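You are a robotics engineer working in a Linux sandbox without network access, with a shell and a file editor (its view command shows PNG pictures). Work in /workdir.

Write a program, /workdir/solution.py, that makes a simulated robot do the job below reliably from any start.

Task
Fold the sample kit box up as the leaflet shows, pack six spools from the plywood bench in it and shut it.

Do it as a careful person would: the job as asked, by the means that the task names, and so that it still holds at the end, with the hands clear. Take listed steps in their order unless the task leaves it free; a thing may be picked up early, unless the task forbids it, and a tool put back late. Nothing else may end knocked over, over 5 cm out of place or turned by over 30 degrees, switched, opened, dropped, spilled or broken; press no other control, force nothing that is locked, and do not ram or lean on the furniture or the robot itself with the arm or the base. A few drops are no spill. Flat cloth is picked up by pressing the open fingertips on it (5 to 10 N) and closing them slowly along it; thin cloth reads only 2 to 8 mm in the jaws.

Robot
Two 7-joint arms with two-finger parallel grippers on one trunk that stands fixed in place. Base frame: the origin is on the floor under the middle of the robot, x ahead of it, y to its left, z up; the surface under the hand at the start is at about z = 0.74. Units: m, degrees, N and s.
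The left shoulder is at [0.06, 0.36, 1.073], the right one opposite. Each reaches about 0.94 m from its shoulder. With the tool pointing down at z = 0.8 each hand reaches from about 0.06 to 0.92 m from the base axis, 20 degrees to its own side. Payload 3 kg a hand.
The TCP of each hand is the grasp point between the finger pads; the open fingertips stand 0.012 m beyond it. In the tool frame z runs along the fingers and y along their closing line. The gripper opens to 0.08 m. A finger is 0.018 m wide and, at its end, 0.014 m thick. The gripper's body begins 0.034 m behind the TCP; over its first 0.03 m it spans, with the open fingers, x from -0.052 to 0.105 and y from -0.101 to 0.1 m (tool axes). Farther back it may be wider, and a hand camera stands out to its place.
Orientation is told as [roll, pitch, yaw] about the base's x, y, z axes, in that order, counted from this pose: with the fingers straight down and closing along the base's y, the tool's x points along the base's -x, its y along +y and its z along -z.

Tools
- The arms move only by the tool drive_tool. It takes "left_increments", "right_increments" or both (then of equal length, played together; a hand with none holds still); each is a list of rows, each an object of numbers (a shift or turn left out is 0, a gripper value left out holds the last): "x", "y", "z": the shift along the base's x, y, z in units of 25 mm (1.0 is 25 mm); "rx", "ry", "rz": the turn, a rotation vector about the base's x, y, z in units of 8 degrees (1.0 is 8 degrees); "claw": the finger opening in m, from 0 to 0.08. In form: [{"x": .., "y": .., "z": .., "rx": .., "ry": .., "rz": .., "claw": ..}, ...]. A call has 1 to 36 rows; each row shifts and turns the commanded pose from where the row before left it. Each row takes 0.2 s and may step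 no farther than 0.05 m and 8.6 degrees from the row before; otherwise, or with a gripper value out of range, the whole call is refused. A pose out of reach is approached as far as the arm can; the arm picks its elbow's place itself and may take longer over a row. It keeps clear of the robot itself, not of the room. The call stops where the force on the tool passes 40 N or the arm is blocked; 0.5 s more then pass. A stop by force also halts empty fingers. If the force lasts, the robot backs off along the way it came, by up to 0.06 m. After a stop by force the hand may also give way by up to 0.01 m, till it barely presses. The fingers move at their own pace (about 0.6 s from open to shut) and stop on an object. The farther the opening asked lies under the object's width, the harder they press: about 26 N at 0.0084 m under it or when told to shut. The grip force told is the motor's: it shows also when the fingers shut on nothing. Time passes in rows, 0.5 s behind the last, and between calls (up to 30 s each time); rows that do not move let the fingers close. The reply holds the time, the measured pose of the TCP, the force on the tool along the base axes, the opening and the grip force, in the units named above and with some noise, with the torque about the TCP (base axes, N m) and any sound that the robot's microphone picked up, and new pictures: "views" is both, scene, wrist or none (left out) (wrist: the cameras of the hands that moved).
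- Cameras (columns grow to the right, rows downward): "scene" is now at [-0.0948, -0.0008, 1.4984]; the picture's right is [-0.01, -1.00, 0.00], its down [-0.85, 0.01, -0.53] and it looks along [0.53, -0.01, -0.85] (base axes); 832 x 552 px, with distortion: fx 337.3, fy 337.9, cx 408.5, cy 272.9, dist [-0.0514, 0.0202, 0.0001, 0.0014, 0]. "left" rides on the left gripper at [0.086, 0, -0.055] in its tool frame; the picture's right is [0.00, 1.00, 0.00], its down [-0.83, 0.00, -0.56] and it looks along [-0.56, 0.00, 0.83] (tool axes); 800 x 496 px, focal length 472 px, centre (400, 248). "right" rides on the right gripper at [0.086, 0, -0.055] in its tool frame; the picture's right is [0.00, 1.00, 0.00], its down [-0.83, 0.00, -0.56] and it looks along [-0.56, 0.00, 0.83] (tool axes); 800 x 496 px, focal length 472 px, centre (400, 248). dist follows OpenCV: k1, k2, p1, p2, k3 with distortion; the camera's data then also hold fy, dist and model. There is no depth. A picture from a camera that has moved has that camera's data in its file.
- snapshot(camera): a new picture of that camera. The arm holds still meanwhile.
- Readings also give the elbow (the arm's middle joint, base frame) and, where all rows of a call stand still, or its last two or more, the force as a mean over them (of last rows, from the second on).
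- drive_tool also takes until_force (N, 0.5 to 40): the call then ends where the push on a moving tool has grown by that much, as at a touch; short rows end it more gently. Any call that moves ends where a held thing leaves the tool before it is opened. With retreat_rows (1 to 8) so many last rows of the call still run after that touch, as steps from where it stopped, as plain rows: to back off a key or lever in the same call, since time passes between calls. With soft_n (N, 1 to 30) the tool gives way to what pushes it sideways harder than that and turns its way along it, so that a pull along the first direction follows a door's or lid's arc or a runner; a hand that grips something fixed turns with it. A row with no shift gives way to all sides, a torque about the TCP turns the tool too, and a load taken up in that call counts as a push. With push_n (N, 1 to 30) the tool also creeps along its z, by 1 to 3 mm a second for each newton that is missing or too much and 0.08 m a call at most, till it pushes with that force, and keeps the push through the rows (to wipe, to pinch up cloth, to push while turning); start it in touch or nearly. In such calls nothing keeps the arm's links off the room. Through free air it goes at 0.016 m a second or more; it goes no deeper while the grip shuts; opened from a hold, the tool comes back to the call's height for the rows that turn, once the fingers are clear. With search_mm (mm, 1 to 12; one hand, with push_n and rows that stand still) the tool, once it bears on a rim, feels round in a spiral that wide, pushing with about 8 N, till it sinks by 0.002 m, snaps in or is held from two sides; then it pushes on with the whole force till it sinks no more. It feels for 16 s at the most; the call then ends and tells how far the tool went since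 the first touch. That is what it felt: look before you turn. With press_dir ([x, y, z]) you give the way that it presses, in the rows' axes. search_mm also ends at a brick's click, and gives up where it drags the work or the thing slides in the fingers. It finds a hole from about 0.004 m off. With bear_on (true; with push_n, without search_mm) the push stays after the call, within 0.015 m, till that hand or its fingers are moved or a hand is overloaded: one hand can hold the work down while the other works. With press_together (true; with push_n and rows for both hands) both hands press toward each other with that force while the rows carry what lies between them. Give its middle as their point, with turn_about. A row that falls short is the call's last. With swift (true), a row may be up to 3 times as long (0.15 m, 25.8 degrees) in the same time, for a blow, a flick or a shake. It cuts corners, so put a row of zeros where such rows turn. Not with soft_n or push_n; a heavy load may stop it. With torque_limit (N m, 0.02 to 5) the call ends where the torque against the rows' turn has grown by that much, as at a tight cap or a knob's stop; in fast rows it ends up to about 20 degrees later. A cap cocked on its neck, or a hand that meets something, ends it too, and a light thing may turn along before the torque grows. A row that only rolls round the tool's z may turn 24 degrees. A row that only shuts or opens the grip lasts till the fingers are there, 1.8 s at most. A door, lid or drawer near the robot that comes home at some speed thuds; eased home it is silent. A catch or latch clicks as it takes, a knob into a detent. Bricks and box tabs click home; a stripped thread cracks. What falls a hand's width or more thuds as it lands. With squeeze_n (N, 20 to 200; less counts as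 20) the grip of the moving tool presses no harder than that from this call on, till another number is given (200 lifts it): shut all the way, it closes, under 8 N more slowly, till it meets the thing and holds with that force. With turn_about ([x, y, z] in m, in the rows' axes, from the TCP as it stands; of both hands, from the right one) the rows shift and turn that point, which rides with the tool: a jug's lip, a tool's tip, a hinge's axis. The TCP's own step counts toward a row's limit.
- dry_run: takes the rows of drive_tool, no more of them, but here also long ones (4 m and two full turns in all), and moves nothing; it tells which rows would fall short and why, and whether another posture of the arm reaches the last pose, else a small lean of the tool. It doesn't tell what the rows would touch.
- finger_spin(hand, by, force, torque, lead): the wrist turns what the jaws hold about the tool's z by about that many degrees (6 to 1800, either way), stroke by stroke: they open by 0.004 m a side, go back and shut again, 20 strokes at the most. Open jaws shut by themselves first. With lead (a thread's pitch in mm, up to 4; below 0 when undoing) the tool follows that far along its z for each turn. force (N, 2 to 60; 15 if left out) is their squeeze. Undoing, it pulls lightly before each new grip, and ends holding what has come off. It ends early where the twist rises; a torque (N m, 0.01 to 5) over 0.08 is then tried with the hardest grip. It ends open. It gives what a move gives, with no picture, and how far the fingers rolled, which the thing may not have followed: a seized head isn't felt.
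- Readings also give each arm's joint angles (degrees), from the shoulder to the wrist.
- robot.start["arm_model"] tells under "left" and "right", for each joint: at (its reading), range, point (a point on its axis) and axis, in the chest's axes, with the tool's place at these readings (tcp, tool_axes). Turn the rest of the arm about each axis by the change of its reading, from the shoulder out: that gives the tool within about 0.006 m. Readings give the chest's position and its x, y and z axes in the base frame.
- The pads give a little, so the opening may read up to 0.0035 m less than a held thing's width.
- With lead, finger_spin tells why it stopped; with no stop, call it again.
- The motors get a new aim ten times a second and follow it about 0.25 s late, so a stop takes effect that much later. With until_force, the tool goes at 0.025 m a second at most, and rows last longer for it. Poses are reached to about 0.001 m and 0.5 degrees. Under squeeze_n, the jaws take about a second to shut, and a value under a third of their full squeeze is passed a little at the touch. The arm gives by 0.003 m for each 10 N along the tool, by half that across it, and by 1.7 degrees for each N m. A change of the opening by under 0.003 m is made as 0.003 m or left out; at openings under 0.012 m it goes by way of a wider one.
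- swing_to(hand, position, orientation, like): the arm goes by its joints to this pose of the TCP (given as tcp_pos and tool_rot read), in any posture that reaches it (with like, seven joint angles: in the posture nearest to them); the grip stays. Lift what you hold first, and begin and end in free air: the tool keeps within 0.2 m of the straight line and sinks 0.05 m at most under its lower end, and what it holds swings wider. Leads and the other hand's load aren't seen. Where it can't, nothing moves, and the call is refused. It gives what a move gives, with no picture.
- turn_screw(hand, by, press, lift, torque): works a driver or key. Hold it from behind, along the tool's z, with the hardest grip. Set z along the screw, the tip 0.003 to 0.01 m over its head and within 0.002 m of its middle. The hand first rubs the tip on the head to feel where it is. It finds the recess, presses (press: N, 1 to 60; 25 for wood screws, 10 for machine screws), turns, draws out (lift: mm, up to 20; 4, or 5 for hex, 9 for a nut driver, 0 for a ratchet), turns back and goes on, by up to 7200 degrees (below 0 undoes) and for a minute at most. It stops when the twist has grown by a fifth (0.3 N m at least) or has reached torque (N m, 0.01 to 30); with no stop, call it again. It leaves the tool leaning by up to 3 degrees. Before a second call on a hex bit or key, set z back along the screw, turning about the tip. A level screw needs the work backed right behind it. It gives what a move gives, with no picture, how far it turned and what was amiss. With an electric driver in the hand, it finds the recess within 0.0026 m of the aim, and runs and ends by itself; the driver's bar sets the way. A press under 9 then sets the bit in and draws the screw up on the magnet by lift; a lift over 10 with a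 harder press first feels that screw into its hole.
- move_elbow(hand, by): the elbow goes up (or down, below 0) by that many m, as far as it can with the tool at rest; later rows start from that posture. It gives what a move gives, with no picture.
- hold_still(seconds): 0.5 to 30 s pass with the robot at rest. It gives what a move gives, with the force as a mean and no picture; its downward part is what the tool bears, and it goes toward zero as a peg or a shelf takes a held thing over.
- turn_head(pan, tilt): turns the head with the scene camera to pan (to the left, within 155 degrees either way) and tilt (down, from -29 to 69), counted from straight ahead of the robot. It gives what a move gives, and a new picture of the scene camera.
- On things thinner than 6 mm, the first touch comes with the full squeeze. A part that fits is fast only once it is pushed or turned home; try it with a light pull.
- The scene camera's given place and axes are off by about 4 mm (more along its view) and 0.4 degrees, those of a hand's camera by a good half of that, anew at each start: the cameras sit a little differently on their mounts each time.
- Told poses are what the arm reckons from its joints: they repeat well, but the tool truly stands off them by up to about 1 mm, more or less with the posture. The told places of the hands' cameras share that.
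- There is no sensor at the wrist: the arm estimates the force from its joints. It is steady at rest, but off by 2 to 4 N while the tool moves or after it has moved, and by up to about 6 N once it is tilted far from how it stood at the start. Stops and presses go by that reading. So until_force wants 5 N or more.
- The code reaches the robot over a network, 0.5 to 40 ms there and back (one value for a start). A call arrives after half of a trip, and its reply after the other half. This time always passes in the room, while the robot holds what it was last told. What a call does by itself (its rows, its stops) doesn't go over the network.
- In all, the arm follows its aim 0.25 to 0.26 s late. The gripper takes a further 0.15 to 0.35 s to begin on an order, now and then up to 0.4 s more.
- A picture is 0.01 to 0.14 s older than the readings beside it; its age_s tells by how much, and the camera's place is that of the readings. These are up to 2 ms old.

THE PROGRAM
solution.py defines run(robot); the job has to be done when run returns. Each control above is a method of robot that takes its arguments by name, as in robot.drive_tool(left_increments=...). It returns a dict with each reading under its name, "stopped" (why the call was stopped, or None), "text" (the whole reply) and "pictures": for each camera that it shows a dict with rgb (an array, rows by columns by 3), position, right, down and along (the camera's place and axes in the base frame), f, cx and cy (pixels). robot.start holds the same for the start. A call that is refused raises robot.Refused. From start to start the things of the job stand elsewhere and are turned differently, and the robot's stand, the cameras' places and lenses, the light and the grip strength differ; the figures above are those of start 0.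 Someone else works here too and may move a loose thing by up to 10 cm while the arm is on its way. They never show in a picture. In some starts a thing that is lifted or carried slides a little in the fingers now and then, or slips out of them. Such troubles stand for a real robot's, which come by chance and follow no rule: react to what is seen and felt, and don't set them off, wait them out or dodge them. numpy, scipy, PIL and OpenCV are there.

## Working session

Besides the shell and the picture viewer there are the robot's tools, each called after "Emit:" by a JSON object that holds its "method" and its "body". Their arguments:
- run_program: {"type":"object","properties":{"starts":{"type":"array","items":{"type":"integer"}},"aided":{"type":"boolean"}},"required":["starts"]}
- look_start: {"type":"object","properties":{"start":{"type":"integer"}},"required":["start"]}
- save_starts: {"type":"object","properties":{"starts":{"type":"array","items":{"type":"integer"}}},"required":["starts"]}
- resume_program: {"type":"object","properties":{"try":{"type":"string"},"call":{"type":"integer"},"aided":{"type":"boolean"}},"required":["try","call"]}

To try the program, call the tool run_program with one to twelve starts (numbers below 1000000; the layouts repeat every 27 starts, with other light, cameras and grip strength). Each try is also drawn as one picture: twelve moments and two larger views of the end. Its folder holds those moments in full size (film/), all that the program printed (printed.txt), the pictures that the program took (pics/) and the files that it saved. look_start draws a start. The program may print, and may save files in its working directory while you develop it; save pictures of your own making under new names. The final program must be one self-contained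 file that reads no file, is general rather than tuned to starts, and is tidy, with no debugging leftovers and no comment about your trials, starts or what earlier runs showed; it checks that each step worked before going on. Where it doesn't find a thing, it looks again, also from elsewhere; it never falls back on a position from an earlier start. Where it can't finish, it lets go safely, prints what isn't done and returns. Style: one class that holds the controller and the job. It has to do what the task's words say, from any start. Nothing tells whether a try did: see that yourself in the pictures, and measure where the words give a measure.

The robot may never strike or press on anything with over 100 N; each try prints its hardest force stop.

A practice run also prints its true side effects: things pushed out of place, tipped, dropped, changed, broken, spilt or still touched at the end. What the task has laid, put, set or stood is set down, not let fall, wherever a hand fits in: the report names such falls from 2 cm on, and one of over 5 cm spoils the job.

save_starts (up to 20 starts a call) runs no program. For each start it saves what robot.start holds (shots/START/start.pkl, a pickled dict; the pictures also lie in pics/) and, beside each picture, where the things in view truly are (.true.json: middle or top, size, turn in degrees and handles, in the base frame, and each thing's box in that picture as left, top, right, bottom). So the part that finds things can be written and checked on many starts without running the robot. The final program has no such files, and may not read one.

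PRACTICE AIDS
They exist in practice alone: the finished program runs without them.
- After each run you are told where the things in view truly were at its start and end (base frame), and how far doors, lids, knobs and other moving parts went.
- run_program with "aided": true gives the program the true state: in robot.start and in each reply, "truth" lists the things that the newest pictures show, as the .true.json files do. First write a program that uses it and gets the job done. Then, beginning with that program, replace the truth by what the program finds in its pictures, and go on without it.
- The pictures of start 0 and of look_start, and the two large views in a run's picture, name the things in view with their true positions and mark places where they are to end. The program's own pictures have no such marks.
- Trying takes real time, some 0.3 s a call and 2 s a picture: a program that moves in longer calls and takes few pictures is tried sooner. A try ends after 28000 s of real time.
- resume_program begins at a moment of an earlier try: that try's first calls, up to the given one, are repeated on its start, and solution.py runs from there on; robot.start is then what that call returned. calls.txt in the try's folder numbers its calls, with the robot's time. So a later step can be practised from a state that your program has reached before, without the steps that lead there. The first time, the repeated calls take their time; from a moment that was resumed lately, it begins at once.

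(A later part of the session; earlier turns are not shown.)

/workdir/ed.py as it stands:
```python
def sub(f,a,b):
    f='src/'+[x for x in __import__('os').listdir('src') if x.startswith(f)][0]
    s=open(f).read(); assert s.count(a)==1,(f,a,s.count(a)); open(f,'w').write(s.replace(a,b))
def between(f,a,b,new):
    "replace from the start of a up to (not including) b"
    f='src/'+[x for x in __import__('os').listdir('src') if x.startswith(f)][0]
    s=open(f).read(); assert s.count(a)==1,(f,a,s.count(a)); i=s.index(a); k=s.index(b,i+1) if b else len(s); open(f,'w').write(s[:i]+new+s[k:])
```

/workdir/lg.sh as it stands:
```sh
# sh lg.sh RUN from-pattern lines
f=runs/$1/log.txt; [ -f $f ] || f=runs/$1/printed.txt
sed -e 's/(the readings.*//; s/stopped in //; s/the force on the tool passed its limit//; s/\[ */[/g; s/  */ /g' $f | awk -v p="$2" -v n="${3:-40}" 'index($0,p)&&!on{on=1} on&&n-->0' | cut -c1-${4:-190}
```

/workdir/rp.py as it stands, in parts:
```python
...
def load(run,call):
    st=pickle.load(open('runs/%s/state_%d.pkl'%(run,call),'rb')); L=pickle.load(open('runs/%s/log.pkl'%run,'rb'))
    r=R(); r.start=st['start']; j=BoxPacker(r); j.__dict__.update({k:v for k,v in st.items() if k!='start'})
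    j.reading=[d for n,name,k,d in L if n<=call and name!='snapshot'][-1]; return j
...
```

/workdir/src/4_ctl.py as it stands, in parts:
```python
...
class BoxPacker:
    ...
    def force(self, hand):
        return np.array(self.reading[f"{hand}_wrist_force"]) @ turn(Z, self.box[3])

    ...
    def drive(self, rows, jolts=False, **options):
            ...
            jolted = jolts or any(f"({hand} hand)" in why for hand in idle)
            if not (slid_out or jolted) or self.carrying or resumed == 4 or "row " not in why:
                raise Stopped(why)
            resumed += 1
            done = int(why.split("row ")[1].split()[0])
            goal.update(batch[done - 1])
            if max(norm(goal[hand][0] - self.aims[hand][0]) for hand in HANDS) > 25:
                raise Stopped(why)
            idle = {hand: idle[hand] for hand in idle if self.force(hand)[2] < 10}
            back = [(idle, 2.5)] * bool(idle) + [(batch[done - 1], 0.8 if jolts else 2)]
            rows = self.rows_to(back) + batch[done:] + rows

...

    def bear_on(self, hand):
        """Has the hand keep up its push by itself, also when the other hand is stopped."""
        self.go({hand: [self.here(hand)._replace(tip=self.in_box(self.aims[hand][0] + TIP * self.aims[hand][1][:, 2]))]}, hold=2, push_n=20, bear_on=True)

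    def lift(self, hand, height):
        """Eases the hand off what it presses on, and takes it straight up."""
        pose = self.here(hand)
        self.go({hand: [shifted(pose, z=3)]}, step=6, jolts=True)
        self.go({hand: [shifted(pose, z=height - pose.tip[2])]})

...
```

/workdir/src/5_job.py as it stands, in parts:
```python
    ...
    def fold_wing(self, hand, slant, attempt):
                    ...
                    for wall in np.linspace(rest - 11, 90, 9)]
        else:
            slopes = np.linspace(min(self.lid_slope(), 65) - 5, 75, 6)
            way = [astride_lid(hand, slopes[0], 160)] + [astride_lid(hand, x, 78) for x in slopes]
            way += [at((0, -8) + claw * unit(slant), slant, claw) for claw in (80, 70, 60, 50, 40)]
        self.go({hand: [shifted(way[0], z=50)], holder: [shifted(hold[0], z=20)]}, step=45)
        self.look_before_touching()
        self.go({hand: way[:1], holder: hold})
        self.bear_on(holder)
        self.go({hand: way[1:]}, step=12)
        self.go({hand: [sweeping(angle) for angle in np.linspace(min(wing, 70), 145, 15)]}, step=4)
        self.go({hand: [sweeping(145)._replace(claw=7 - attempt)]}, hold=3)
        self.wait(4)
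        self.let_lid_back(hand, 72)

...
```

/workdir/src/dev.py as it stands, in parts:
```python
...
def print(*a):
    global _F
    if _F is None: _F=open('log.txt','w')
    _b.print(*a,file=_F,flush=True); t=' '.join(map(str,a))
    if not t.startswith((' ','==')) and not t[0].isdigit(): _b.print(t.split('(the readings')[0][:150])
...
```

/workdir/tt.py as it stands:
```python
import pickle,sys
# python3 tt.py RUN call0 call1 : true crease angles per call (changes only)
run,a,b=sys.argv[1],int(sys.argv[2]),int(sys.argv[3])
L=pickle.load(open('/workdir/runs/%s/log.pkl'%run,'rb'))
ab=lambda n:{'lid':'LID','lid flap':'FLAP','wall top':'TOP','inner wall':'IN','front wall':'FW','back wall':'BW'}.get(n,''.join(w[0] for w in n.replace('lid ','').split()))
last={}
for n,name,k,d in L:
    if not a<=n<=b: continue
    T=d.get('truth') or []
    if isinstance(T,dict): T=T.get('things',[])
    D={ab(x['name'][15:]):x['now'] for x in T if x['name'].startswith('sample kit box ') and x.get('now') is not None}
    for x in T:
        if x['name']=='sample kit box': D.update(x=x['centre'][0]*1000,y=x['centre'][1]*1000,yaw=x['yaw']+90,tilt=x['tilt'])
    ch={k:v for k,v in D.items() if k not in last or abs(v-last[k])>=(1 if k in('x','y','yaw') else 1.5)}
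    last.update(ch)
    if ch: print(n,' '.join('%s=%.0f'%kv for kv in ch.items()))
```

Emit:
{"method": "resume_program", "body": {"try": "061_start117", "call": 199, "aided": true}}

```text
start 117: the program ran to its end; ended at 468 s after 62 calls; force stops 2, the hardest at 40 N; side effects: none; picture: runs/062_start117/film.png
truly, at the start (base frame, m): sample kit box middle [0.446, -0.106, 0.741], turned -87.0 degrees; spool middle [0.459, -0.312, 0.752], turned 70.0 degrees; sample kit box inside top [0.448, -0.105, 0.743], turned -87.0 degrees; spool middle [0.385, 0.148, 0.752], turned -99.0 degrees; spool middle [0.352, -0.283, 0.752], turned -38.0 degrees; spool middle [0.339, -0.371, 0.752], turned 16.0 degrees; spool middle [0.309, 0.127, 0.752], turned -68.0 degrees; spool middle [0.507, 0.129, 0.752], turned -32.0 degrees; sample kit box left back ear middle [0.533, 0.014, 0.741], turned to 0.0 degrees (shut 90.0, open 0.0); sample kit box right side middle [0.452, -0.221, 0.741], turned to 0.0 degrees (shut 90.0, open 0.0); sample kit box left side middle [0.44, 0.01, 0.741], turned to 0.0 degrees (shut 90.0, open 0.0); sample kit box left lid wing middle [0.624, 0.009, 0.741], turned to 0.0 degrees (shut 90.0, open 0.0); sample kit box right back ear middle [0.544, -0.216, 0.741], turned to 0.0 degrees (shut 90.0, open 0.0); sample kit box right front ear middle [0.356, -0.226, 0.741], turned to -0.0 degrees (shut 90.0, open 0.0); sample kit box left front ear middle [0.345, 0.005, 0.741], turned to -0.0 degrees (shut 90.0, open 0.0); sample kit box back wall middle [0.539, -0.101, 0.741], turned to -0.0 degrees (shut 90.0, open 0.0)
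truly, at the end (base frame, m): sample kit box middle [0.431, -0.079, 0.741], turned -90.0 degrees; spool middle [0.459, -0.312, 0.752], turned 70.0 degrees; sample kit box inside top [0.432, -0.079, 0.743], turned -90.0 degrees; spool middle [0.385, 0.148, 0.752], turned -99.0 degrees; spool middle [0.352, -0.283, 0.752], turned -38.0 degrees; spool middle [0.339, -0.371, 0.752], turned 16.0 degrees; spool middle [0.309, 0.127, 0.752], turned -68.0 degrees; spool middle [0.507, 0.129, 0.752], turned -32.0 degrees; sample kit box right lid wing middle [0.569, -0.166, 0.833], turned to 100.9 degrees (shut 90.0, open 0.0); sample kit box left lid wing middle [0.58, 0.027, 0.823], turned to 1.3 degrees (shut 90.0, open 0.0); sample kit box left side middle [0.431, 0.016, 0.763], turned to 89.5 degrees (shut 90.0, open 0.0); sample kit box right side middle [0.43, -0.173, 0.763], turned to 90.2 degrees (shut 90.0, open 0.0); sample kit box left back ear middle [0.501, -0.009, 0.763], turned to 86.6 degrees (shut 90.0, open 0.0); sample kit box right back ear middle [0.5, -0.148, 0.763], turned to 86.5 degrees (shut 90.0, open 0.0); sample kit box lid flap middle [0.636, -0.079, 0.881], turned to -0.0 degrees (shut 90.0, open 0.0); sample kit box lid middle [0.579, -0.079, 0.82], turned to 0.8 degrees (shut 90.0, open 0.0)
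truly, parts that move: sample kit box left back ear turns from 90 (shut) to 0 (open) degrees: 0 at the start, -27.9 to 150 on the way, 86.6 at the end; sample kit box right side turns from 90 (shut) to 0 (open) degrees: 0 at the start, 0 to 149.9 on the way, 90.2 at the end; sample kit box left side turns from 90 (shut) to 0 (open) degrees: 0 at the start, 0 to 146.4 on the way, 89.5 at the end; sample kit box left lid wing turns from 90 (shut) to 0 (open) degrees: 0 at the start, 0 to 5.5 on the way, 1.3 at the end; sample kit box right back ear turns from 90 (shut) to 0 (open) degrees: 0 at the start, -42.5 to 149.8 on the way, 86.5 at the end; sample kit box right front ear turns from 90 (shut) to 0 (open) degrees: -0 at the start, -42.6 to 149.4 on the way, 89.5 at the end; sample kit box left front ear turns from 90 (shut) to 0 (open) degrees: -0 at the start, -27.9 to 150.1 on the way, 89.5 at the end; sample kit box back wall turns from 90 (shut) to 0 (open) degrees: -0 at the start, -0.4 to 90.6 on the way, 45.5 at the end
Not done: dev stop before folding the lid's flap, and all that follows it.
end call 261 t468 cpu11
```

```bash
cd /workdir && sh lg.sh 062_start117 "== folding" 60 230; python3 tt.py 062_start117 203 230; python3 - <<'E'
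import pickle
L=pickle.load(open('/workdir/runs/062_start117/log.pkl','rb'))
for n,name,k,d in L:
    if k.get('bear_on'): print(n,k); print(d['text'][:1500]); break
E
```

```text
== folding the lid's right wing (call 202, t350)
 fold_wing['right', 30, 0] merits[10, 25]
205 t361 L[-30.4 11.7 85.5] F[-1 0 0] o69.6 R[198.9 -170.2 109.7] F[1 -1 -4] o29.7 
 fit@208 ok 334/384 [453.3 -106.8 740.9 2.3] err[-0.7 1.2 0.3] t0
209 t365 L[-30.5 11.5 3.2] F[-4 3 17] o69.6 R[198.5 -170.8 60. ] F[1 0 -4] o29.7 
210 t366 L[-30.6 11.4 3.1] F[-4 4 20] o69.6 
211 t371 (l F[-3 3 19]) R[95.3 -109.3 96.4] F[4 0 -7] o29.4 
212 t375 R[60.7 -84.3 95.7] F[3 -1 -6] o29.7 STOP row 22 (left hand): at 40 N 
213 t376 L[-28.6 12.2 3.1] F[-4 3 16] o69.6 
214 t379 (l F[0 3 17]) R[64.6 -72.1 96.7] F[1 -7 -7] o15.8 
215 t380 (l F[-1 3 18]) R[65. -71.9 97.2] F[2 -6 -5] o7.6 
216 t385 wait (l F[-1 3 18]) (r F[2 -6 -5]) 
217 t391 (l F[1 3 19]) R[133. -72.2 119.3] F[1 -3 -6] o79.9 
218 t393 (l F[3 2 17]) R[133.3 -164.6 159.6] F[3 -1 -5] o79.9 
219 t394 L[-25.1 14. 5.2] F[-2 -1 -1] o69.6 
220 t395 L[-25.2 14.4 89.8] F[-1 0 0] o69.6 
221 t397 L[29.6 248.4 237.5] F[0 0 1] o69.6 R[6. -239.6 248.7] F[2 0 -6] o79.9 
228 t408 L[26.4 248.2 237.8] F[-2 -1 0] o79.5 R[6.5 -251.6 238.1] F[0 1 0] o79.9 
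 fit@231 ok***** 1060/1180 [430.8 -78.6 740.9 -0.3] err[-0.2 0.4 -0.3] t0 BW=33(?)[55/60] LID=-2(-2)[15/20] rw=50(50)[152/174]
 spools 6 err[1.8 0.9 1.8 1.4 3.4 2.4] true 6 tilts [0, 0, 0, 0, 0, 0]
 fold_wing['right', 40, 1] merits[22]
237 t422 L[-30.5 11.8 85.7] F[-1 -1 -1] o69.6 R[208. -171.1 92.8] F[1 0 -3] o30.0 
 fit@240 ok 314/392 [429.9 -77.9 740.9 -0.3] err[-1.1 1.1 -0.3] t0
241 t425 L[-29.6 11.7 2.8] F[-5 2 18] o69.3 R[208.1 -171.3 43.2] F[1 0 -3] o30.0 
242 t427 L[-29.6 11.7 2.7] F[-6 2 21] o69.3 
243 t431 (l F[-5 1 19]) R[94.2 -103. 96.2] F[3 -1 -5] o30.0 
244 t437 (l F[-3 1 21]) R[64.6 -74.4 97. ] F[3 -2 -5] o15.2 STOP row 23 (right hand): the held thing left the tool; the commanded pose is now the measured one
245 t438 (l F[-3 1 20]) R[66.1 -73.2 96.6] F[3 -7 -5] o15.2 
246 t440 (l F[-3 1 21]) R[66.6 -72.9 96.6] F[5 -6 -4] o6.3 
247 t444 wait (l F[-3 1 20]) (r F[5 -5 -4]) 
248 t451 (l F[-3 1 20]) R[132.9 -71.3 119.3] F[3 -1 -5] o79.5 
249 t453 (l F[-3 1 20]) R[132.7 -164.3 159.9] F[2 0 -6] o79.5 
250 t454 L[-28.6 11.4 3.2] F[-2 -1 13] o69.6 
251 t455 L[-29.2 12.2 82.9] F[-1 -1 0] o69.6 
252 t457 L[39.9 249.5 231. ] F[-2 0 2] o69.6 R[41.1 -236.9 248.7] F[2 0 -6] o79.5 
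258 t468 L[38.6 249.5 238.3] F[0 -1 -1] o79.5 R[41. -250.6 238.2] F[0 0 -1] o79.5 
 fit@261 ok***** 909/1046 [431. -78. 740.9 -0.3] err[0. 1. -0.3] t0 BW=45(?)[52/62] LID=1(1)[36/44] rw=103(101)[30/45]
 spools 6 err[3. 1.4 2. 1. 0. 3.6] true 6 tilts [0, 0, 0, 0, 0, 0]
Not done: dev stop before folding the lid's flap, and all that follows it.
end call 261 t468 cpu11
203 lw=2 rw=0 ls=90 rs=90 lbe=87 rbe=86 LID=0 FLAP=-0 x=454 y=-108 yaw=2 tilt=0
205 TOP=92 IN=88 FW=89 BW=42
211 rw=2 rbe=90 BW=91 lbe=90 LID=7 y=-109
212 rw=62 BW=69 rbe=88 lbe=88 LID=3 x=430 y=-84 yaw=-2
213 rw=55 BW=64 x=428 y=-81
214 rw=87 BW=61 x=429 y=-80
217 rbe=86 BW=31 LID=-2 x=431 y=-79 yaw=0
218 BW=33 rw=50
210 {'left_increments': [{'x': 0.0, 'y': 0.0, 'z': 0.0, 'rx': 0.0, 'ry': 0.0, 'rz': 0.0}, {'x': 0.0, 'y': 0.0, 'z': 0.0, 'rx': 0.0, 'ry': 0.0, 'rz': 1.5530052155583578e-17}, {'x': 0.0, 'y': 0.0, 'z': 0.0, 'rx': 0.0, 'ry': 0.0, 'rz': 0.0}], 'push_n': 20, 'bear_on': True}
t: 365.9
left_tcp_pos: [0.4205, -0.0967, 0.7559]
left_tool_rot: [0.0, -8.8, 2.3]
left_wrist_force: [-4.6, 3.4, 19.7]
left_mean force: [-4.54, 3.28, 19.28]
left_still pressing with: 20
left_torque: [0.31, 0.33, 0.13]
left_opening: 0.0696
left_grasp_force: 0.1
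left_joint angles: [-72.0, -58.7, 127.6, 115.5, 66.8, 37.5, 16.3]
left_elbow: [0.03, 0.058, 1.1938]
right_tcp_pos: [0.6548, -0.2801, 0.8047]
right_tool_rot: [-0.3, 71.8, -110.0]
right_wrist_force: [1.1, -0.2, -4.4]
right_mean force: [1.09, -0.25, -4.37]
right_torque: [0.53, -0.37, 0.01]
right_opening: 0.0297
right_grasp_force: 0.0
right_joint angles: [-57.4, 61.7, 54.0, 116.9, 54.7, 32.9, 36.7]
right_elbow: [0.2791, -0.578, 1.18]
left joints allow a turn about the tool's z of: [260.0, -100.0]
chest position: [-0.0005, 0.0, 1.0729]
chest axes: [[1.0, 0.0, 0.0004], [0.0, 1.0, -0.0002], [-0.0004, 0.0002, 1.0]]
head pan, tilt: [-17.2, 58.0]
stops so far: 1, the hardest at 40 N
```

```bash
cd /workdir && cat > tmp/e5.py <<'E'
from ed import *
between('4','    def bear_on(self','    def lift(self','')
sub('4','''            idle = {hand: idle[hand] for hand in idle if self.force(hand)[2] < 10}
''','')
sub('5','''        self.bear_on(holder)
''','')
E
PYTHONPATH=.:$PYTHONPATH python3 tmp/e5.py; diff -r src tmp/good061/src
grep -l "shift_box" runs/*/log.txt; echo aside; grep -l "== clearing" runs/*/log.txt | tr '\n' ' '; echo; echo "second shut:"; for f in runs/0[56]*/log.txt; do n=$(grep -c "^  shut_lid" $f); [ $n -gt 1 ] && echo $f $n; done; echo "box moved:"; grep -l "has been moved" runs/*/log.txt | tr '\n' ' '; echo; echo "not where:"; grep -c "not where it was\|not in the grip\|finger met" runs/0[56]*/log.txt | grep -v ":0" | tr '\n' ' '
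```

```text
diff -r src/5_job.py tmp/good061/src/5_job.py
85,87c85
<         self.require(level < 3, "the fingers did not reach the bench")
<         if level < -1.5:  # the fingers have gone down past the bench's edge
<             level = 0.4
---
>         self.require(abs(level) < 3, "the fingers did not reach the bench")
runs/058_start33/log.txt
aside

second shut:
runs/053_start11/log.txt 2
runs/053_start2/log.txt 2
runs/053_start6/log.txt 4
runs/058_start54/log.txt 4
runs/058_start57/log.txt 2
runs/058_start64/log.txt 4
runs/058_start65/log.txt 3
runs/058_start66/log.txt 4
box moved:

not where:
runs/053_start0/log.txt:8 runs/053_start5/log.txt:4 runs/053_start6/log.txt:1 runs/053_start9/log.txt:1 runs/054_start31/log.txt:17 runs/054_start39/log.txt:18 runs/054_start40/log.txt:2 runs/058_start54/log.txt:1 runs/060_start22/log.txt:1 runs/060_start25/log.txt:1 runs/061_start109/log.txt:1 runs/061_start115/log.txt:1 
```

```bash
cd /workdir; cat build.sh; cat e.py; ls; wc -l src/*.py; diff -r src tmp/good061/src 2>/dev/null || ls tmp/good061
```

```text
# sh build.sh            -> final solution.py
# sh build.sh dev        -> with the logging wrapper and e.py
cat src/1_geo.py src/2_see.py src/3_arm.py src/4_ctl.py src/5_job.py src/6_end.py > job.py
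if [ "$1" = dev ]; then cat job.py src/dev.py e.py > solution.py; else cp job.py solution.py; fi
def run(robot):
    j=Dev(robot,'061_start117',199); j.until='flap'; j.run()
arm.py
build.sh
dev.py
dv.py
e.py
ed.py
f.sh
flow.py
g.sh
job.py
k1.py
k2.py
k3.py
k4.py
k5.py
kin.py
kin2.py
kk.sh
lg.sh
lib.py
lid.py
lw.sh
m2.py
mk.sh
mont.py
old_front.py
old_lid.py
old_lid2.py
ov.py
p1.py
p2.py
p3.py
p4.py
pics
pv.py
rp.py
runs
shots
sim.py
solution.py
src
start0
steps.py
t1.py
t2.py
t3.py
t4.py
t5.py
tab.py
tmp
tt.py
x0.py
x1.py
  168 src/1_geo.py
  263 src/2_see.py
  171 src/3_arm.py
  406 src/4_ctl.py
  414 src/5_job.py
  352 src/6_end.py
   99 src/dev.py
 1873 total
diff -r src/5_job.py tmp/good061/src/5_job.py
85,87c85
<         self.require(level < 3, "the fingers did not reach the bench")
<         if level < -1.5:  # the fingers have gone down past the bench's edge
<             level = 0.4
---
>         self.require(abs(level) < 3, "the fingers did not reach the bench")
job.py
solution.py
src
```

```bash
cd /workdir; cat src/1_geo.py src/2_see.py
```

```text
"""Folds the sample kit box as its leaflet shows, packs six spools in it and shuts it.

Lengths are in mm and angles in degrees. Moves are given in the box frame: its origin lies on
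the bench under the middle of the box's floor, u runs toward the lid, v to the left and z up.
The box's place and the angle of every crease are measured by fitting a hinged model of the
blank to the camera pictures. Folded card springs back, so each crease is bent past its goal.
"""
import re
from collections import namedtuple
from itertools import chain, islice, product, takewhile

import cv2
import numpy as np
from scipy.spatial.transform import Rotation

X, Y, Z = np.eye(3)
HANDS = ("left", "right")
OTHER = {"left": "right", "right": "left"}
SIGN = {"left": 1, "right": -1}
DOWN = np.diag([-1.0, 1.0, -1.0])   # tool axes with the fingers down, closing along y
TIP = 12.0                          # fingertips beyond the TCP
FINGER = 14.0                       # thickness of a fingertip
HALF = 1.35                         # half the card's thickness
SPOOL_RADIUS, SPOOL_HEIGHT = 22.0, 24.0
BENCH = 740.0                       # its height, until it has been felt
TEAL = np.array([45, 95, 92])       # the card's print in white light

# A hand's aim: the point between its fingertips, its axes, its opening, its travel per row.
Pose = namedtuple("Pose", "tip axes claw step", defaults=(None, None))


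class Stopped(Exception):
    """A move or a check within a step went wrong; the step may be tried again."""


class Failed(Exception):
    """The job cannot be finished."""


# ---------------------------------------------------------------- geometry

def sin(angle):
    return np.sin(np.radians(angle))


def cos(angle):
    return np.cos(np.radians(angle))


def unit(angle):
    return np.array([cos(angle), sin(angle)])


def norm(vectors):
    return np.linalg.norm(vectors, axis=-1)


def turn(axis, angle):
    """Rotation matrices about unit axes; both arguments may be stacks."""
    skew = np.cross(np.eye(3), np.asarray(axis)[..., None, :])
    angle = np.asarray(angle, float)[..., None, None]
    return np.eye(3) + sin(angle) * skew + (1 - cos(angle)) * (skew @ skew)


def turn_between(start, end):
    """The rotation vector that takes one set of axes to another."""
    return Rotation.from_matrix(end @ start.T).as_rotvec(degrees=True)


def turned(vector):
    return Rotation.from_rotvec(vector, degrees=True).as_matrix()


def level_grid(centre, half_size, grain):
    """A level rectangle of points about centre."""
    xs, ys = (np.arange(-half, half + grain, grain) for half in half_size)
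    return centre + xs[:, None, None] * X + ys[:, None] * Y


# ---------------------------------------------------------------- the blank

def blank_panels():
    """Each panel's parent, a point and the axis of its crease, and its outline when flat."""
    def strip(u0, v0, u1, v1):
        return [(u0, -v0), (u0, v0), (u1, v1), (u1, -v1)]

    panels = {
        "floor": (None, (0, 0), Z, strip(-71.5, 94, 71.5, 94)),
        "front wall": ("floor", (-71.5, 0), Y, strip(-71.5, 94.2, -114.7, 94.2)),
        "wall top": ("front wall", (-114.7, 0), Y, strip(-114.7, 91, -121.2, 91)),
        "inner wall": ("wall top", (-121.2, 0), Y, strip(-121.2, 91, -162.7, 88.5)),
        "back wall": ("floor", (71.5, 0), -Y, strip(71.5, 94.2, 114.7, 94.2)),
        "lid": ("back wall", (114.7, 0), -Y, strip(114.7, 89.6, 247.7, 89.6)),
        "flap": ("lid", (247.7, 0), -Y, strip(247.7, 85.2, 282.7, 73.6)),
    }
    for hand, s in SIGN.items():
        side = [(-68.3, 94), (68.3, 94), (68.3, 137.4), (-68.3, 137.4)]
        wing = [(120.2, 89.6), (120.7, 96.6), (126.7, 104.6), (138.7, 114.6), (157.7, 125),
                (228.3, 125), (241.7, 89.6)]
        panels[f"{hand} side"] = ("floor", (0, s * 94), s * X, np.multiply(side, (1, s)))
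        panels[f"{hand} wing"] = ("lid", (0, s * 89.6), s * X, np.multiply(wing, (1, s)))
        for end, e, far in (("front", -1, 124.7), ("back", 1, 118.3)):
            ear = [(68.3, 97.5), (far, 97.5), (far, 125), (far - 20, 135.5), (68.3, 135.5)]
            panels[f"{hand} {end} ear"] = (f"{hand} side", (e * 68.3, 0), -e * Y,
                                           np.multiply(ear, (e, s)))
    return panels


PANELS = blank_panels()
NAMES = list(PANELS)
PARENTS = [NAMES.index(panel[0]) if panel[0] else -1 for panel in PANELS.values()]
HINGES = np.array([(*panel[1], 0.0) for panel in PANELS.values()])
AXES = np.array([panel[2] for panel in PANELS.values()])
# A box state is x, y, z and then one angle a panel; the floor's angle is the box's heading.
SLOT = {name: 3 + i for i, name in enumerate(NAMES)}


def blank_tables(corners=7, spacing=4.0):
    """Arrays that describe the panels as convex slabs, and points along their edges."""
    outlines, planes, printed, samples = [], [], [], []
    carried = np.eye(len(NAMES), dtype=bool)
    for i, panel in enumerate(PANELS.values()):
        if i:
            carried[i] |= carried[PARENTS[i]]
        outline = np.c_[np.array(panel[3], float), np.zeros(len(panel[3]))]
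        creases = [j for j in range(1, len(NAMES)) if i in (j, PARENTS[j])]
        bounds, teal = [(*Z, HALF), (*-Z, HALF)], [True, True]
        for a, b in zip(outline, np.roll(outline, -1, 0)):
            along = (b - a) / norm(b - a)
            out = np.cross(along, Z)
            out *= np.sign(out @ (a - outline.mean(0)))
            bounds.append((*out, out @ a))
            teal.append(any(norm(np.cross([a, b] - HINGES[j], AXES[j])).max() < 0.1
                            for j in creases))
            count = max(1, int(norm(b - a) / spacing))
            samples += [(*(a + (b - a) * (k + 0.5) / count + face * Z), *along, i)
                        for k in range(count) for face in (HALF, -HALF)]
        spare = corners - len(outline)
        outlines.append(np.r_[outline, outline[[-1] * spare]])
        planes.append(bounds + bounds[-1:] * spare)
        printed.append(teal + teal[-1:] * spare)
    samples = np.array(samples)
    samples = samples[(samples[:, 0] > -162) | (abs(abs(samples[:, 1]) - 52) > 21)]  # the tabs
    return (np.array(outlines), np.array(planes), np.array(printed), carried,
            samples[:, :3], samples[:, 3:6], samples[:, 6].astype(int))


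OUTLINES, PLANES, PRINTED, CARRIED_BY, EDGE_POINTS, EDGE_WAYS, EDGE_PANELS = blank_tables()


def panel_frames(state):
    """For each panel, the rotation and shift from the flat blank to the base frame."""
    turns = turn(AXES, state[3:])
    shifts = HINGES - np.einsum("nij,nj->ni", turns, HINGES)
    shifts[0] = state[:3] + HALF * Z
    for i in range(1, len(NAMES)):
        shifts[i] = shifts[PARENTS[i]] + turns[PARENTS[i]] @ shifts[i]
        turns[i] = turns[PARENTS[i]] @ turns[i]
    return turns, shifts


def edge_points(state, shrink=1.0):
    """Points along the panels' edges in the base frame, or drawn in toward the panels' middles."""
    turns, shifts = panel_frames(state)
    points = shrink * EDGE_POINTS + (1 - shrink) * OUTLINES.mean(1)[EDGE_PANELS]
    return np.einsum("nij,nj->ni", turns[EDGE_PANELS], points) + shifts[EDGE_PANELS]


# ---------------------------------------------------------------- pictures

def tealness(colours):
    """By how much green and blue both outweigh red, as it is and as a share of the brightness."""
    contrast = np.minimum(colours[..., 1], colours[..., 2]) - colours[..., 0]
    return contrast, 2 * contrast / (colours.sum(-1) + 20)


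def make_view(name, picture):
    """A picture with its camera's data. The card's print serves to take its colour cast out."""
    colours = cv2.GaussianBlur(picture["rgb"].astype(np.float32), (0, 0), 0.8)
    view = {"name": name, "colours": colours, "hidden": np.zeros(colours.shape[:2], np.float32),
            "told": (1000 * np.array(picture["position"]),
                     np.array([picture[axis] for axis in ("right", "down", "along")])),
            "focal": np.array([picture["f"], picture.get("fy", picture["f"])]),
            "centre": np.array([picture["cx"], picture["cy"]]),
            "dist": picture.get("dist")}
    mount(view, np.zeros(6))
    on_bench = sample(colours, project(view, level_grid((500, 0, BENCH), (280, 300), 6))[0])
    printed = on_bench[tealness(on_bench)[1] > 0.13]
    if len(printed) > 100:
        gains = TEAL / np.median(printed, 0)
        colours *= gains / gains[1]
    view["contrast"], view["teal"] = tealness(colours)
    return view


def mount(view, error):
    """Corrects the camera's told place by its mounting error: a shift and a turn, in its axes."""
    position, axes = view["told"]
    view["position"] = position + error[:3] @ axes
    view["axes"] = turned(error[3:]).T @ axes


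def project(view, points):
    """Pixels and depths of points in the base frame."""
    local = (points - view["position"]) @ view["axes"].T
    flat = local[..., :2] / np.maximum(local[..., 2:], 15)
    if view["dist"] is not None:
        k1, k2, p1, p2, k3 = view["dist"]
        x, y = flat[..., 0], flat[..., 1]
        r2 = np.minimum(x * x + y * y, 3)
        gain = 1 + r2 * (k1 + r2 * (k2 + r2 * k3))
        flat = np.stack([x * gain + 2 * p1 * x * y + p2 * (r2 + 2 * x * x),
                         y * gain + 2 * p2 * x * y + p1 * (r2 + 2 * y * y)], -1)
    return flat * view["focal"] + view["centre"], local[..., 2]


def sample(image, pixels, outside=0):
    """Values of an image at a two-dimensional array of pixels."""
    return cv2.remap(image, np.clip(pixels, -9, 9999).astype(np.float32), None, cv2.INTER_LINEAR,
                     borderMode=cv2.BORDER_CONSTANT, borderValue=(outside,) * 3)


def hide(view, balls, radii):
    """Marks the pixels that these balls, which stand for the robot, may cover."""
    pixels, depths = project(view, balls)
    ranges = norm(balls - view["position"])
    for pixel, depth, distance, radius in zip(pixels, depths, ranges, radii):
        if depth > max(radius, 0.5 * distance):
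            size = view["focal"][0] * radius * distance / depth ** 2
            cv2.circle(view["hidden"], tuple(pixel.astype(int).tolist()), int(size) + 2, 1.0, -1)


def overlap(views, state):
    """How well the box's outline in this state covers the teal pixels, in square mm."""
    turns, shifts = panel_frames(state)
    corners = OUTLINES @ turns.transpose(0, 2, 1) + shifts[:, None]
    total = 0.0
    for view in views:
        scale = 2 if view["name"] == "scene" else 4
        if "votes" not in view:
            votes = np.clip(8 * (view["teal"] - 0.15), -1, 1) * (1 - view["hidden"])
            view["votes"] = votes[::scale, ::scale] * (0.4 if view["name"] == "scene" else 1)
            view["area"] = (scale * max(norm(view["position"] - state[:3]), 250)
                            / view["focal"][0]) ** 2
        pixels, depths = project(view, corners)
        mask = np.zeros(view["votes"].shape, np.uint8)
        for polygon in pixels[depths.max(1) > 15]:
            cv2.fillConvexPoly(mask, (polygon * 16 / scale).astype(np.int32), 1, shift=4)
        total += view["area"] * cv2.mean(view["votes"], mask)[0] * cv2.countNonZero(mask)
    return total


def search(views, state, creases):
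    """Coarse fit of the box's place and of the named creases; gives the score and the state."""
    best = overlap(views, state)

    def improve(slot, values):
        nonlocal best, state
        before = best
        for value in values:
            trial = state.copy()
            trial[slot] = value
            score = overlap(views, trial)
            if score > best + 30:
                best, state = score, trial
        return best > before

    for step in (24, 12, 6, 3):
        for name in creases:
            angle = state[SLOT[name]]
            improve(SLOT[name], range(-20 * ("ear" in name), 101, 10) if step > 6
                    else (angle - step, angle + step))
        while any([improve(slot, (state[slot] - size, state[slot] + size))
                   for slot, size in ((0, step), (1, step), (3, step / 3))]):
            pass
    return best, state


def meets_teal(origin, rays, turns, shifts):
    """Whether each ray first meets a printed face of the box, not a cut edge or nothing."""
    normals = PLANES[..., :3] @ turns.transpose(0, 2, 1)
    room = PLANES[..., 3] + np.einsum("nkj,nj->nk", normals, shifts - origin)
    slopes = (normals @ rays.T + 1e-9).astype(np.float32)
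    ranges = room[..., None].astype(np.float32) / slopes
    entries = np.where(slopes < 0, ranges, -np.inf)
    entry = entries.max(1)
    entry[(entry < 0) | (entry > np.where(slopes > 0, ranges, np.inf).min(1))] = np.inf
    panel, ray = entry.argmin(0), np.arange(len(rays))
    return np.isfinite(entry[panel, ray]) & PRINTED[panel, entries[panel, :, ray].argmax(1)]


def teal_borders(view, state):
    """The edge points at which teal ends in this view, with the way out of the teal in pixels."""
    turns, shifts = panel_frames(state)
    points = edge_points(state)
    pixels, depths = project(view, points)
    chosen = np.flatnonzero((depths > 40) & (sample(view["hidden"], pixels[None], 1)[0] == 0))
    ways = np.einsum("nij,nj->ni", turns[EDGE_PANELS[chosen]], EDGE_WAYS[chosen])
    along = project(view, points[chosen] + ways)[0] - pixels[chosen]
    normals = along[:, ::-1] * (1, -1) / (norm(along)[:, None] + 1e-9)
    rays = (points[chosen] - view["position"]) / depths[chosen, None]
    for offset in (0.15, 2.0):
        if not len(chosen):
            break
        aside = offset * (normals / view["focal"]) @ view["axes"][:2]
        inner, outer = meets_teal(view["position"], np.r_[rays - aside, rays + aside],
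                                  turns, shifts).reshape(2, -1)
        keep = inner != outer if offset < 1 else inner & ~outer
        normals = np.where(inner[:, None], normals, -normals)
        chosen, normals, rays = chosen[keep], normals[keep], rays[keep]
    return chosen, normals


def border_errors(view, state, reach):
    """How far the picture's teal borders lie from the model's, looking up to reach mm away.

    Gives the errors in mm (nan where none is found), their derivatives by the state and by the
    camera's mounting error, and each point's panel and pixel size.
    """
    chosen, normals = teal_borders(view, state)
    if not len(chosen):
        return None
    points, panels = edge_points(state)[chosen], EDGE_PANELS[chosen]
    pixels, depths = project(view, points)
    size = depths / view["focal"][0]
    limit = np.clip(reach / size, 2, 40)
    steps = np.arange(-int(limit.max()) - 3, int(limit.max()) + 4)
    lines = pixels[:, None] + normals[:, None] * steps[:, None]
    contrast, teal = sample(view["contrast"], lines), sample(view["teal"], lines)
    fall = contrast[:, :-2] - contrast[:, 2:]
    before, peak, after = fall[:, :-2], fall[:, 1:-1], fall[:, 2:]
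    found = ((peak > before) & (peak >= after) & (peak > 8) & (teal[:, :-4] > 0.15)
             & (teal[:, 4:] < 0.1) & (sample(view["hidden"], lines, 1)[:, 4:] == 0))
    offsets = steps[2:-2] + 0.5 * (after - before) / np.maximum(2 * peak - before - after, 1e-6)
    offsets = np.where(found & (abs(offsets) < limit[:, None]), offsets, np.inf)
    errors = offsets[np.arange(len(points)), abs(offsets).argmin(1)] * size

    slope = np.stack([((project(view, points + 0.1 * axis)[0] - pixels) * normals).sum(1)
                      for axis in np.eye(3)], 1) * 10 * size[:, None]
    turns, shifts = panel_frames(state)
    axes = np.einsum("nij,nj->ni", turns, AXES)
    hinges = np.einsum("nij,nj->ni", turns, HINGES) + shifts
    swept = np.cross(points, slope) @ axes.T - slope @ np.cross(axes, hinges).T
    by_state = np.c_[slope, np.radians(swept) * CARRIED_BY[panels]]
    by_mount = -np.c_[slope @ view["axes"].T,
                      np.radians(np.cross(points - view["position"], slope)) @ view["axes"].T]
    return np.where(np.isfinite(errors), errors, np.nan), by_state, by_mount, panels, size


def refine(views, state, spread, mounts, mount_spread):
    """Fits the box's state and the cameras' mounting errors to the teal borders.

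    The spreads tell how far each value may be off. Gives the state, the mounting errors and,
    for each panel, how many of its border points the pictures should show and how many they do.
    """
    cameras = list(mounts)
    prior = np.r_[state, np.ravel([mounts[name] for name in cameras])]
    stiffness = np.r_[spread, np.ravel([mount_spread[name] for name in cameras])] ** -2.0
    values, n = prior.copy(), len(state)
    for reach in (12, 9, 6, 4, 2.5, 2.5):
        normal, pull = np.diag(stiffness), stiffness * (prior - values)
        expected, matched = np.zeros((2, len(NAMES)))
        for view in views:
            own = n + 6 * cameras.index(view["name"]) + np.arange(6)
            mount(view, values[own])
            borders = border_errors(view, values[:n], reach)
            if borders is None:
                continue
            errors, by_state, by_mount, panels, size = borders
            found = ~np.isnan(errors)
            errors = np.nan_to_num(errors)
            noise = np.hypot(0.4, 0.4 * size)
            weights = found / (3 * noise) ** 2 / (1 + (errors / np.maximum(reach / 4, noise)) ** 2)
            slopes = np.zeros((len(errors), len(values)))
            slopes[:, :n], slopes[:, own] = by_state, by_mount
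            normal += slopes.T @ (slopes * weights[:, None])
            pull += slopes.T @ (weights * errors)
            expected += np.bincount(panels, minlength=len(NAMES))
            matched += np.bincount(panels, found & (abs(errors) < 1 + size), len(NAMES))
        values += np.linalg.solve(normal, pull)
    return values[:n], dict(zip(cameras, values[n:].reshape(-1, 6))), expected, matched


def bench_edge(view, start, way, half_width):
    """Where the bench ends, going this way from start: at the first long, sharp border."""
    along, aside = np.arange(0, 360, 2.0), np.linspace(-half_width, half_width, 60)
    grid = start + along[:, None, None] * way + aside[:, None] * np.cross(Z, way)
    shades = np.log(sample(view["colours"], project(view, grid)[0]) + 15)
    change = np.median(norm(shades[4:] - shades[:-4]), 1)
    return start + way * along[4 + np.argmax(change >= min(0.25, change.max()))]


def spools_in(view, centre, half_size, grain, held=False):
    """Scores and places of upright spools whose tops lie level with centre, the best first.

    The picture is laid out flat at that height; a spool shows as a round rim about a dark hole.
    The rim of a held spool is hidden, so the hole alone counts.
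    """
    grid = level_grid(centre, half_size, grain)
    pixels, depths = project(view, grid)
    seen = (sample(view["hidden"], pixels, 1) == 0) & (depths > 30)
    shades = np.log(sample(view["colours"], pixels) + 15)
    shades = cv2.GaussianBlur(shades, (0, 0), 0.6)
    dx, dy = np.gradient(shades, axis=(0, 1))
    blur = np.maximum(grain, depths / view["focal"][0])
    strength = (dx * dx + dy * dy).sum(2) + (0.07 * grain / blur) ** 2
    strength[cv2.erode(np.uint8(seen), np.ones((5, 5))) == 0] = np.inf
    even, odd = (dx * dx - dy * dy).sum(2) / strength, (2 * dx * dy).sum(2) / strength

    offsets = grain * np.arange(-int(26 / grain), int(26 / grain) + 1)
    radius, bearing = np.hypot(offsets[:, None], offsets), np.arctan2(offsets, offsets[:, None])

    def mean(image, weights, pattern=1):
        return cv2.filter2D(image.astype(np.float32), -1, weights * pattern / weights.sum())

    def roundness(size):
        ring = np.exp(-0.5 * ((radius - size) / max(0.6, 0.5 * grain)) ** 2)
        return mean(even, ring, np.cos(2 * bearing)) + mean(odd, ring, np.sin(2 * bearing))

    shade = shades.mean(2)
    dark = mean(shade, abs(radius - 8) < 2) - mean(shade, radius < 3)
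    score = np.minimum(roundness(4.3 if held else SPOOL_RADIUS), 2 * dark) + 0.3 * roundness(4.3)
    score[~seen] = 0
    found = []
    while score.max() > 0.55:
        i = np.unravel_index(score.argmax(), score.shape)
        found.append((float(score[i]), grid[i]))
        score[norm(grid - grid[i]) < 41] = 0
    return found
```

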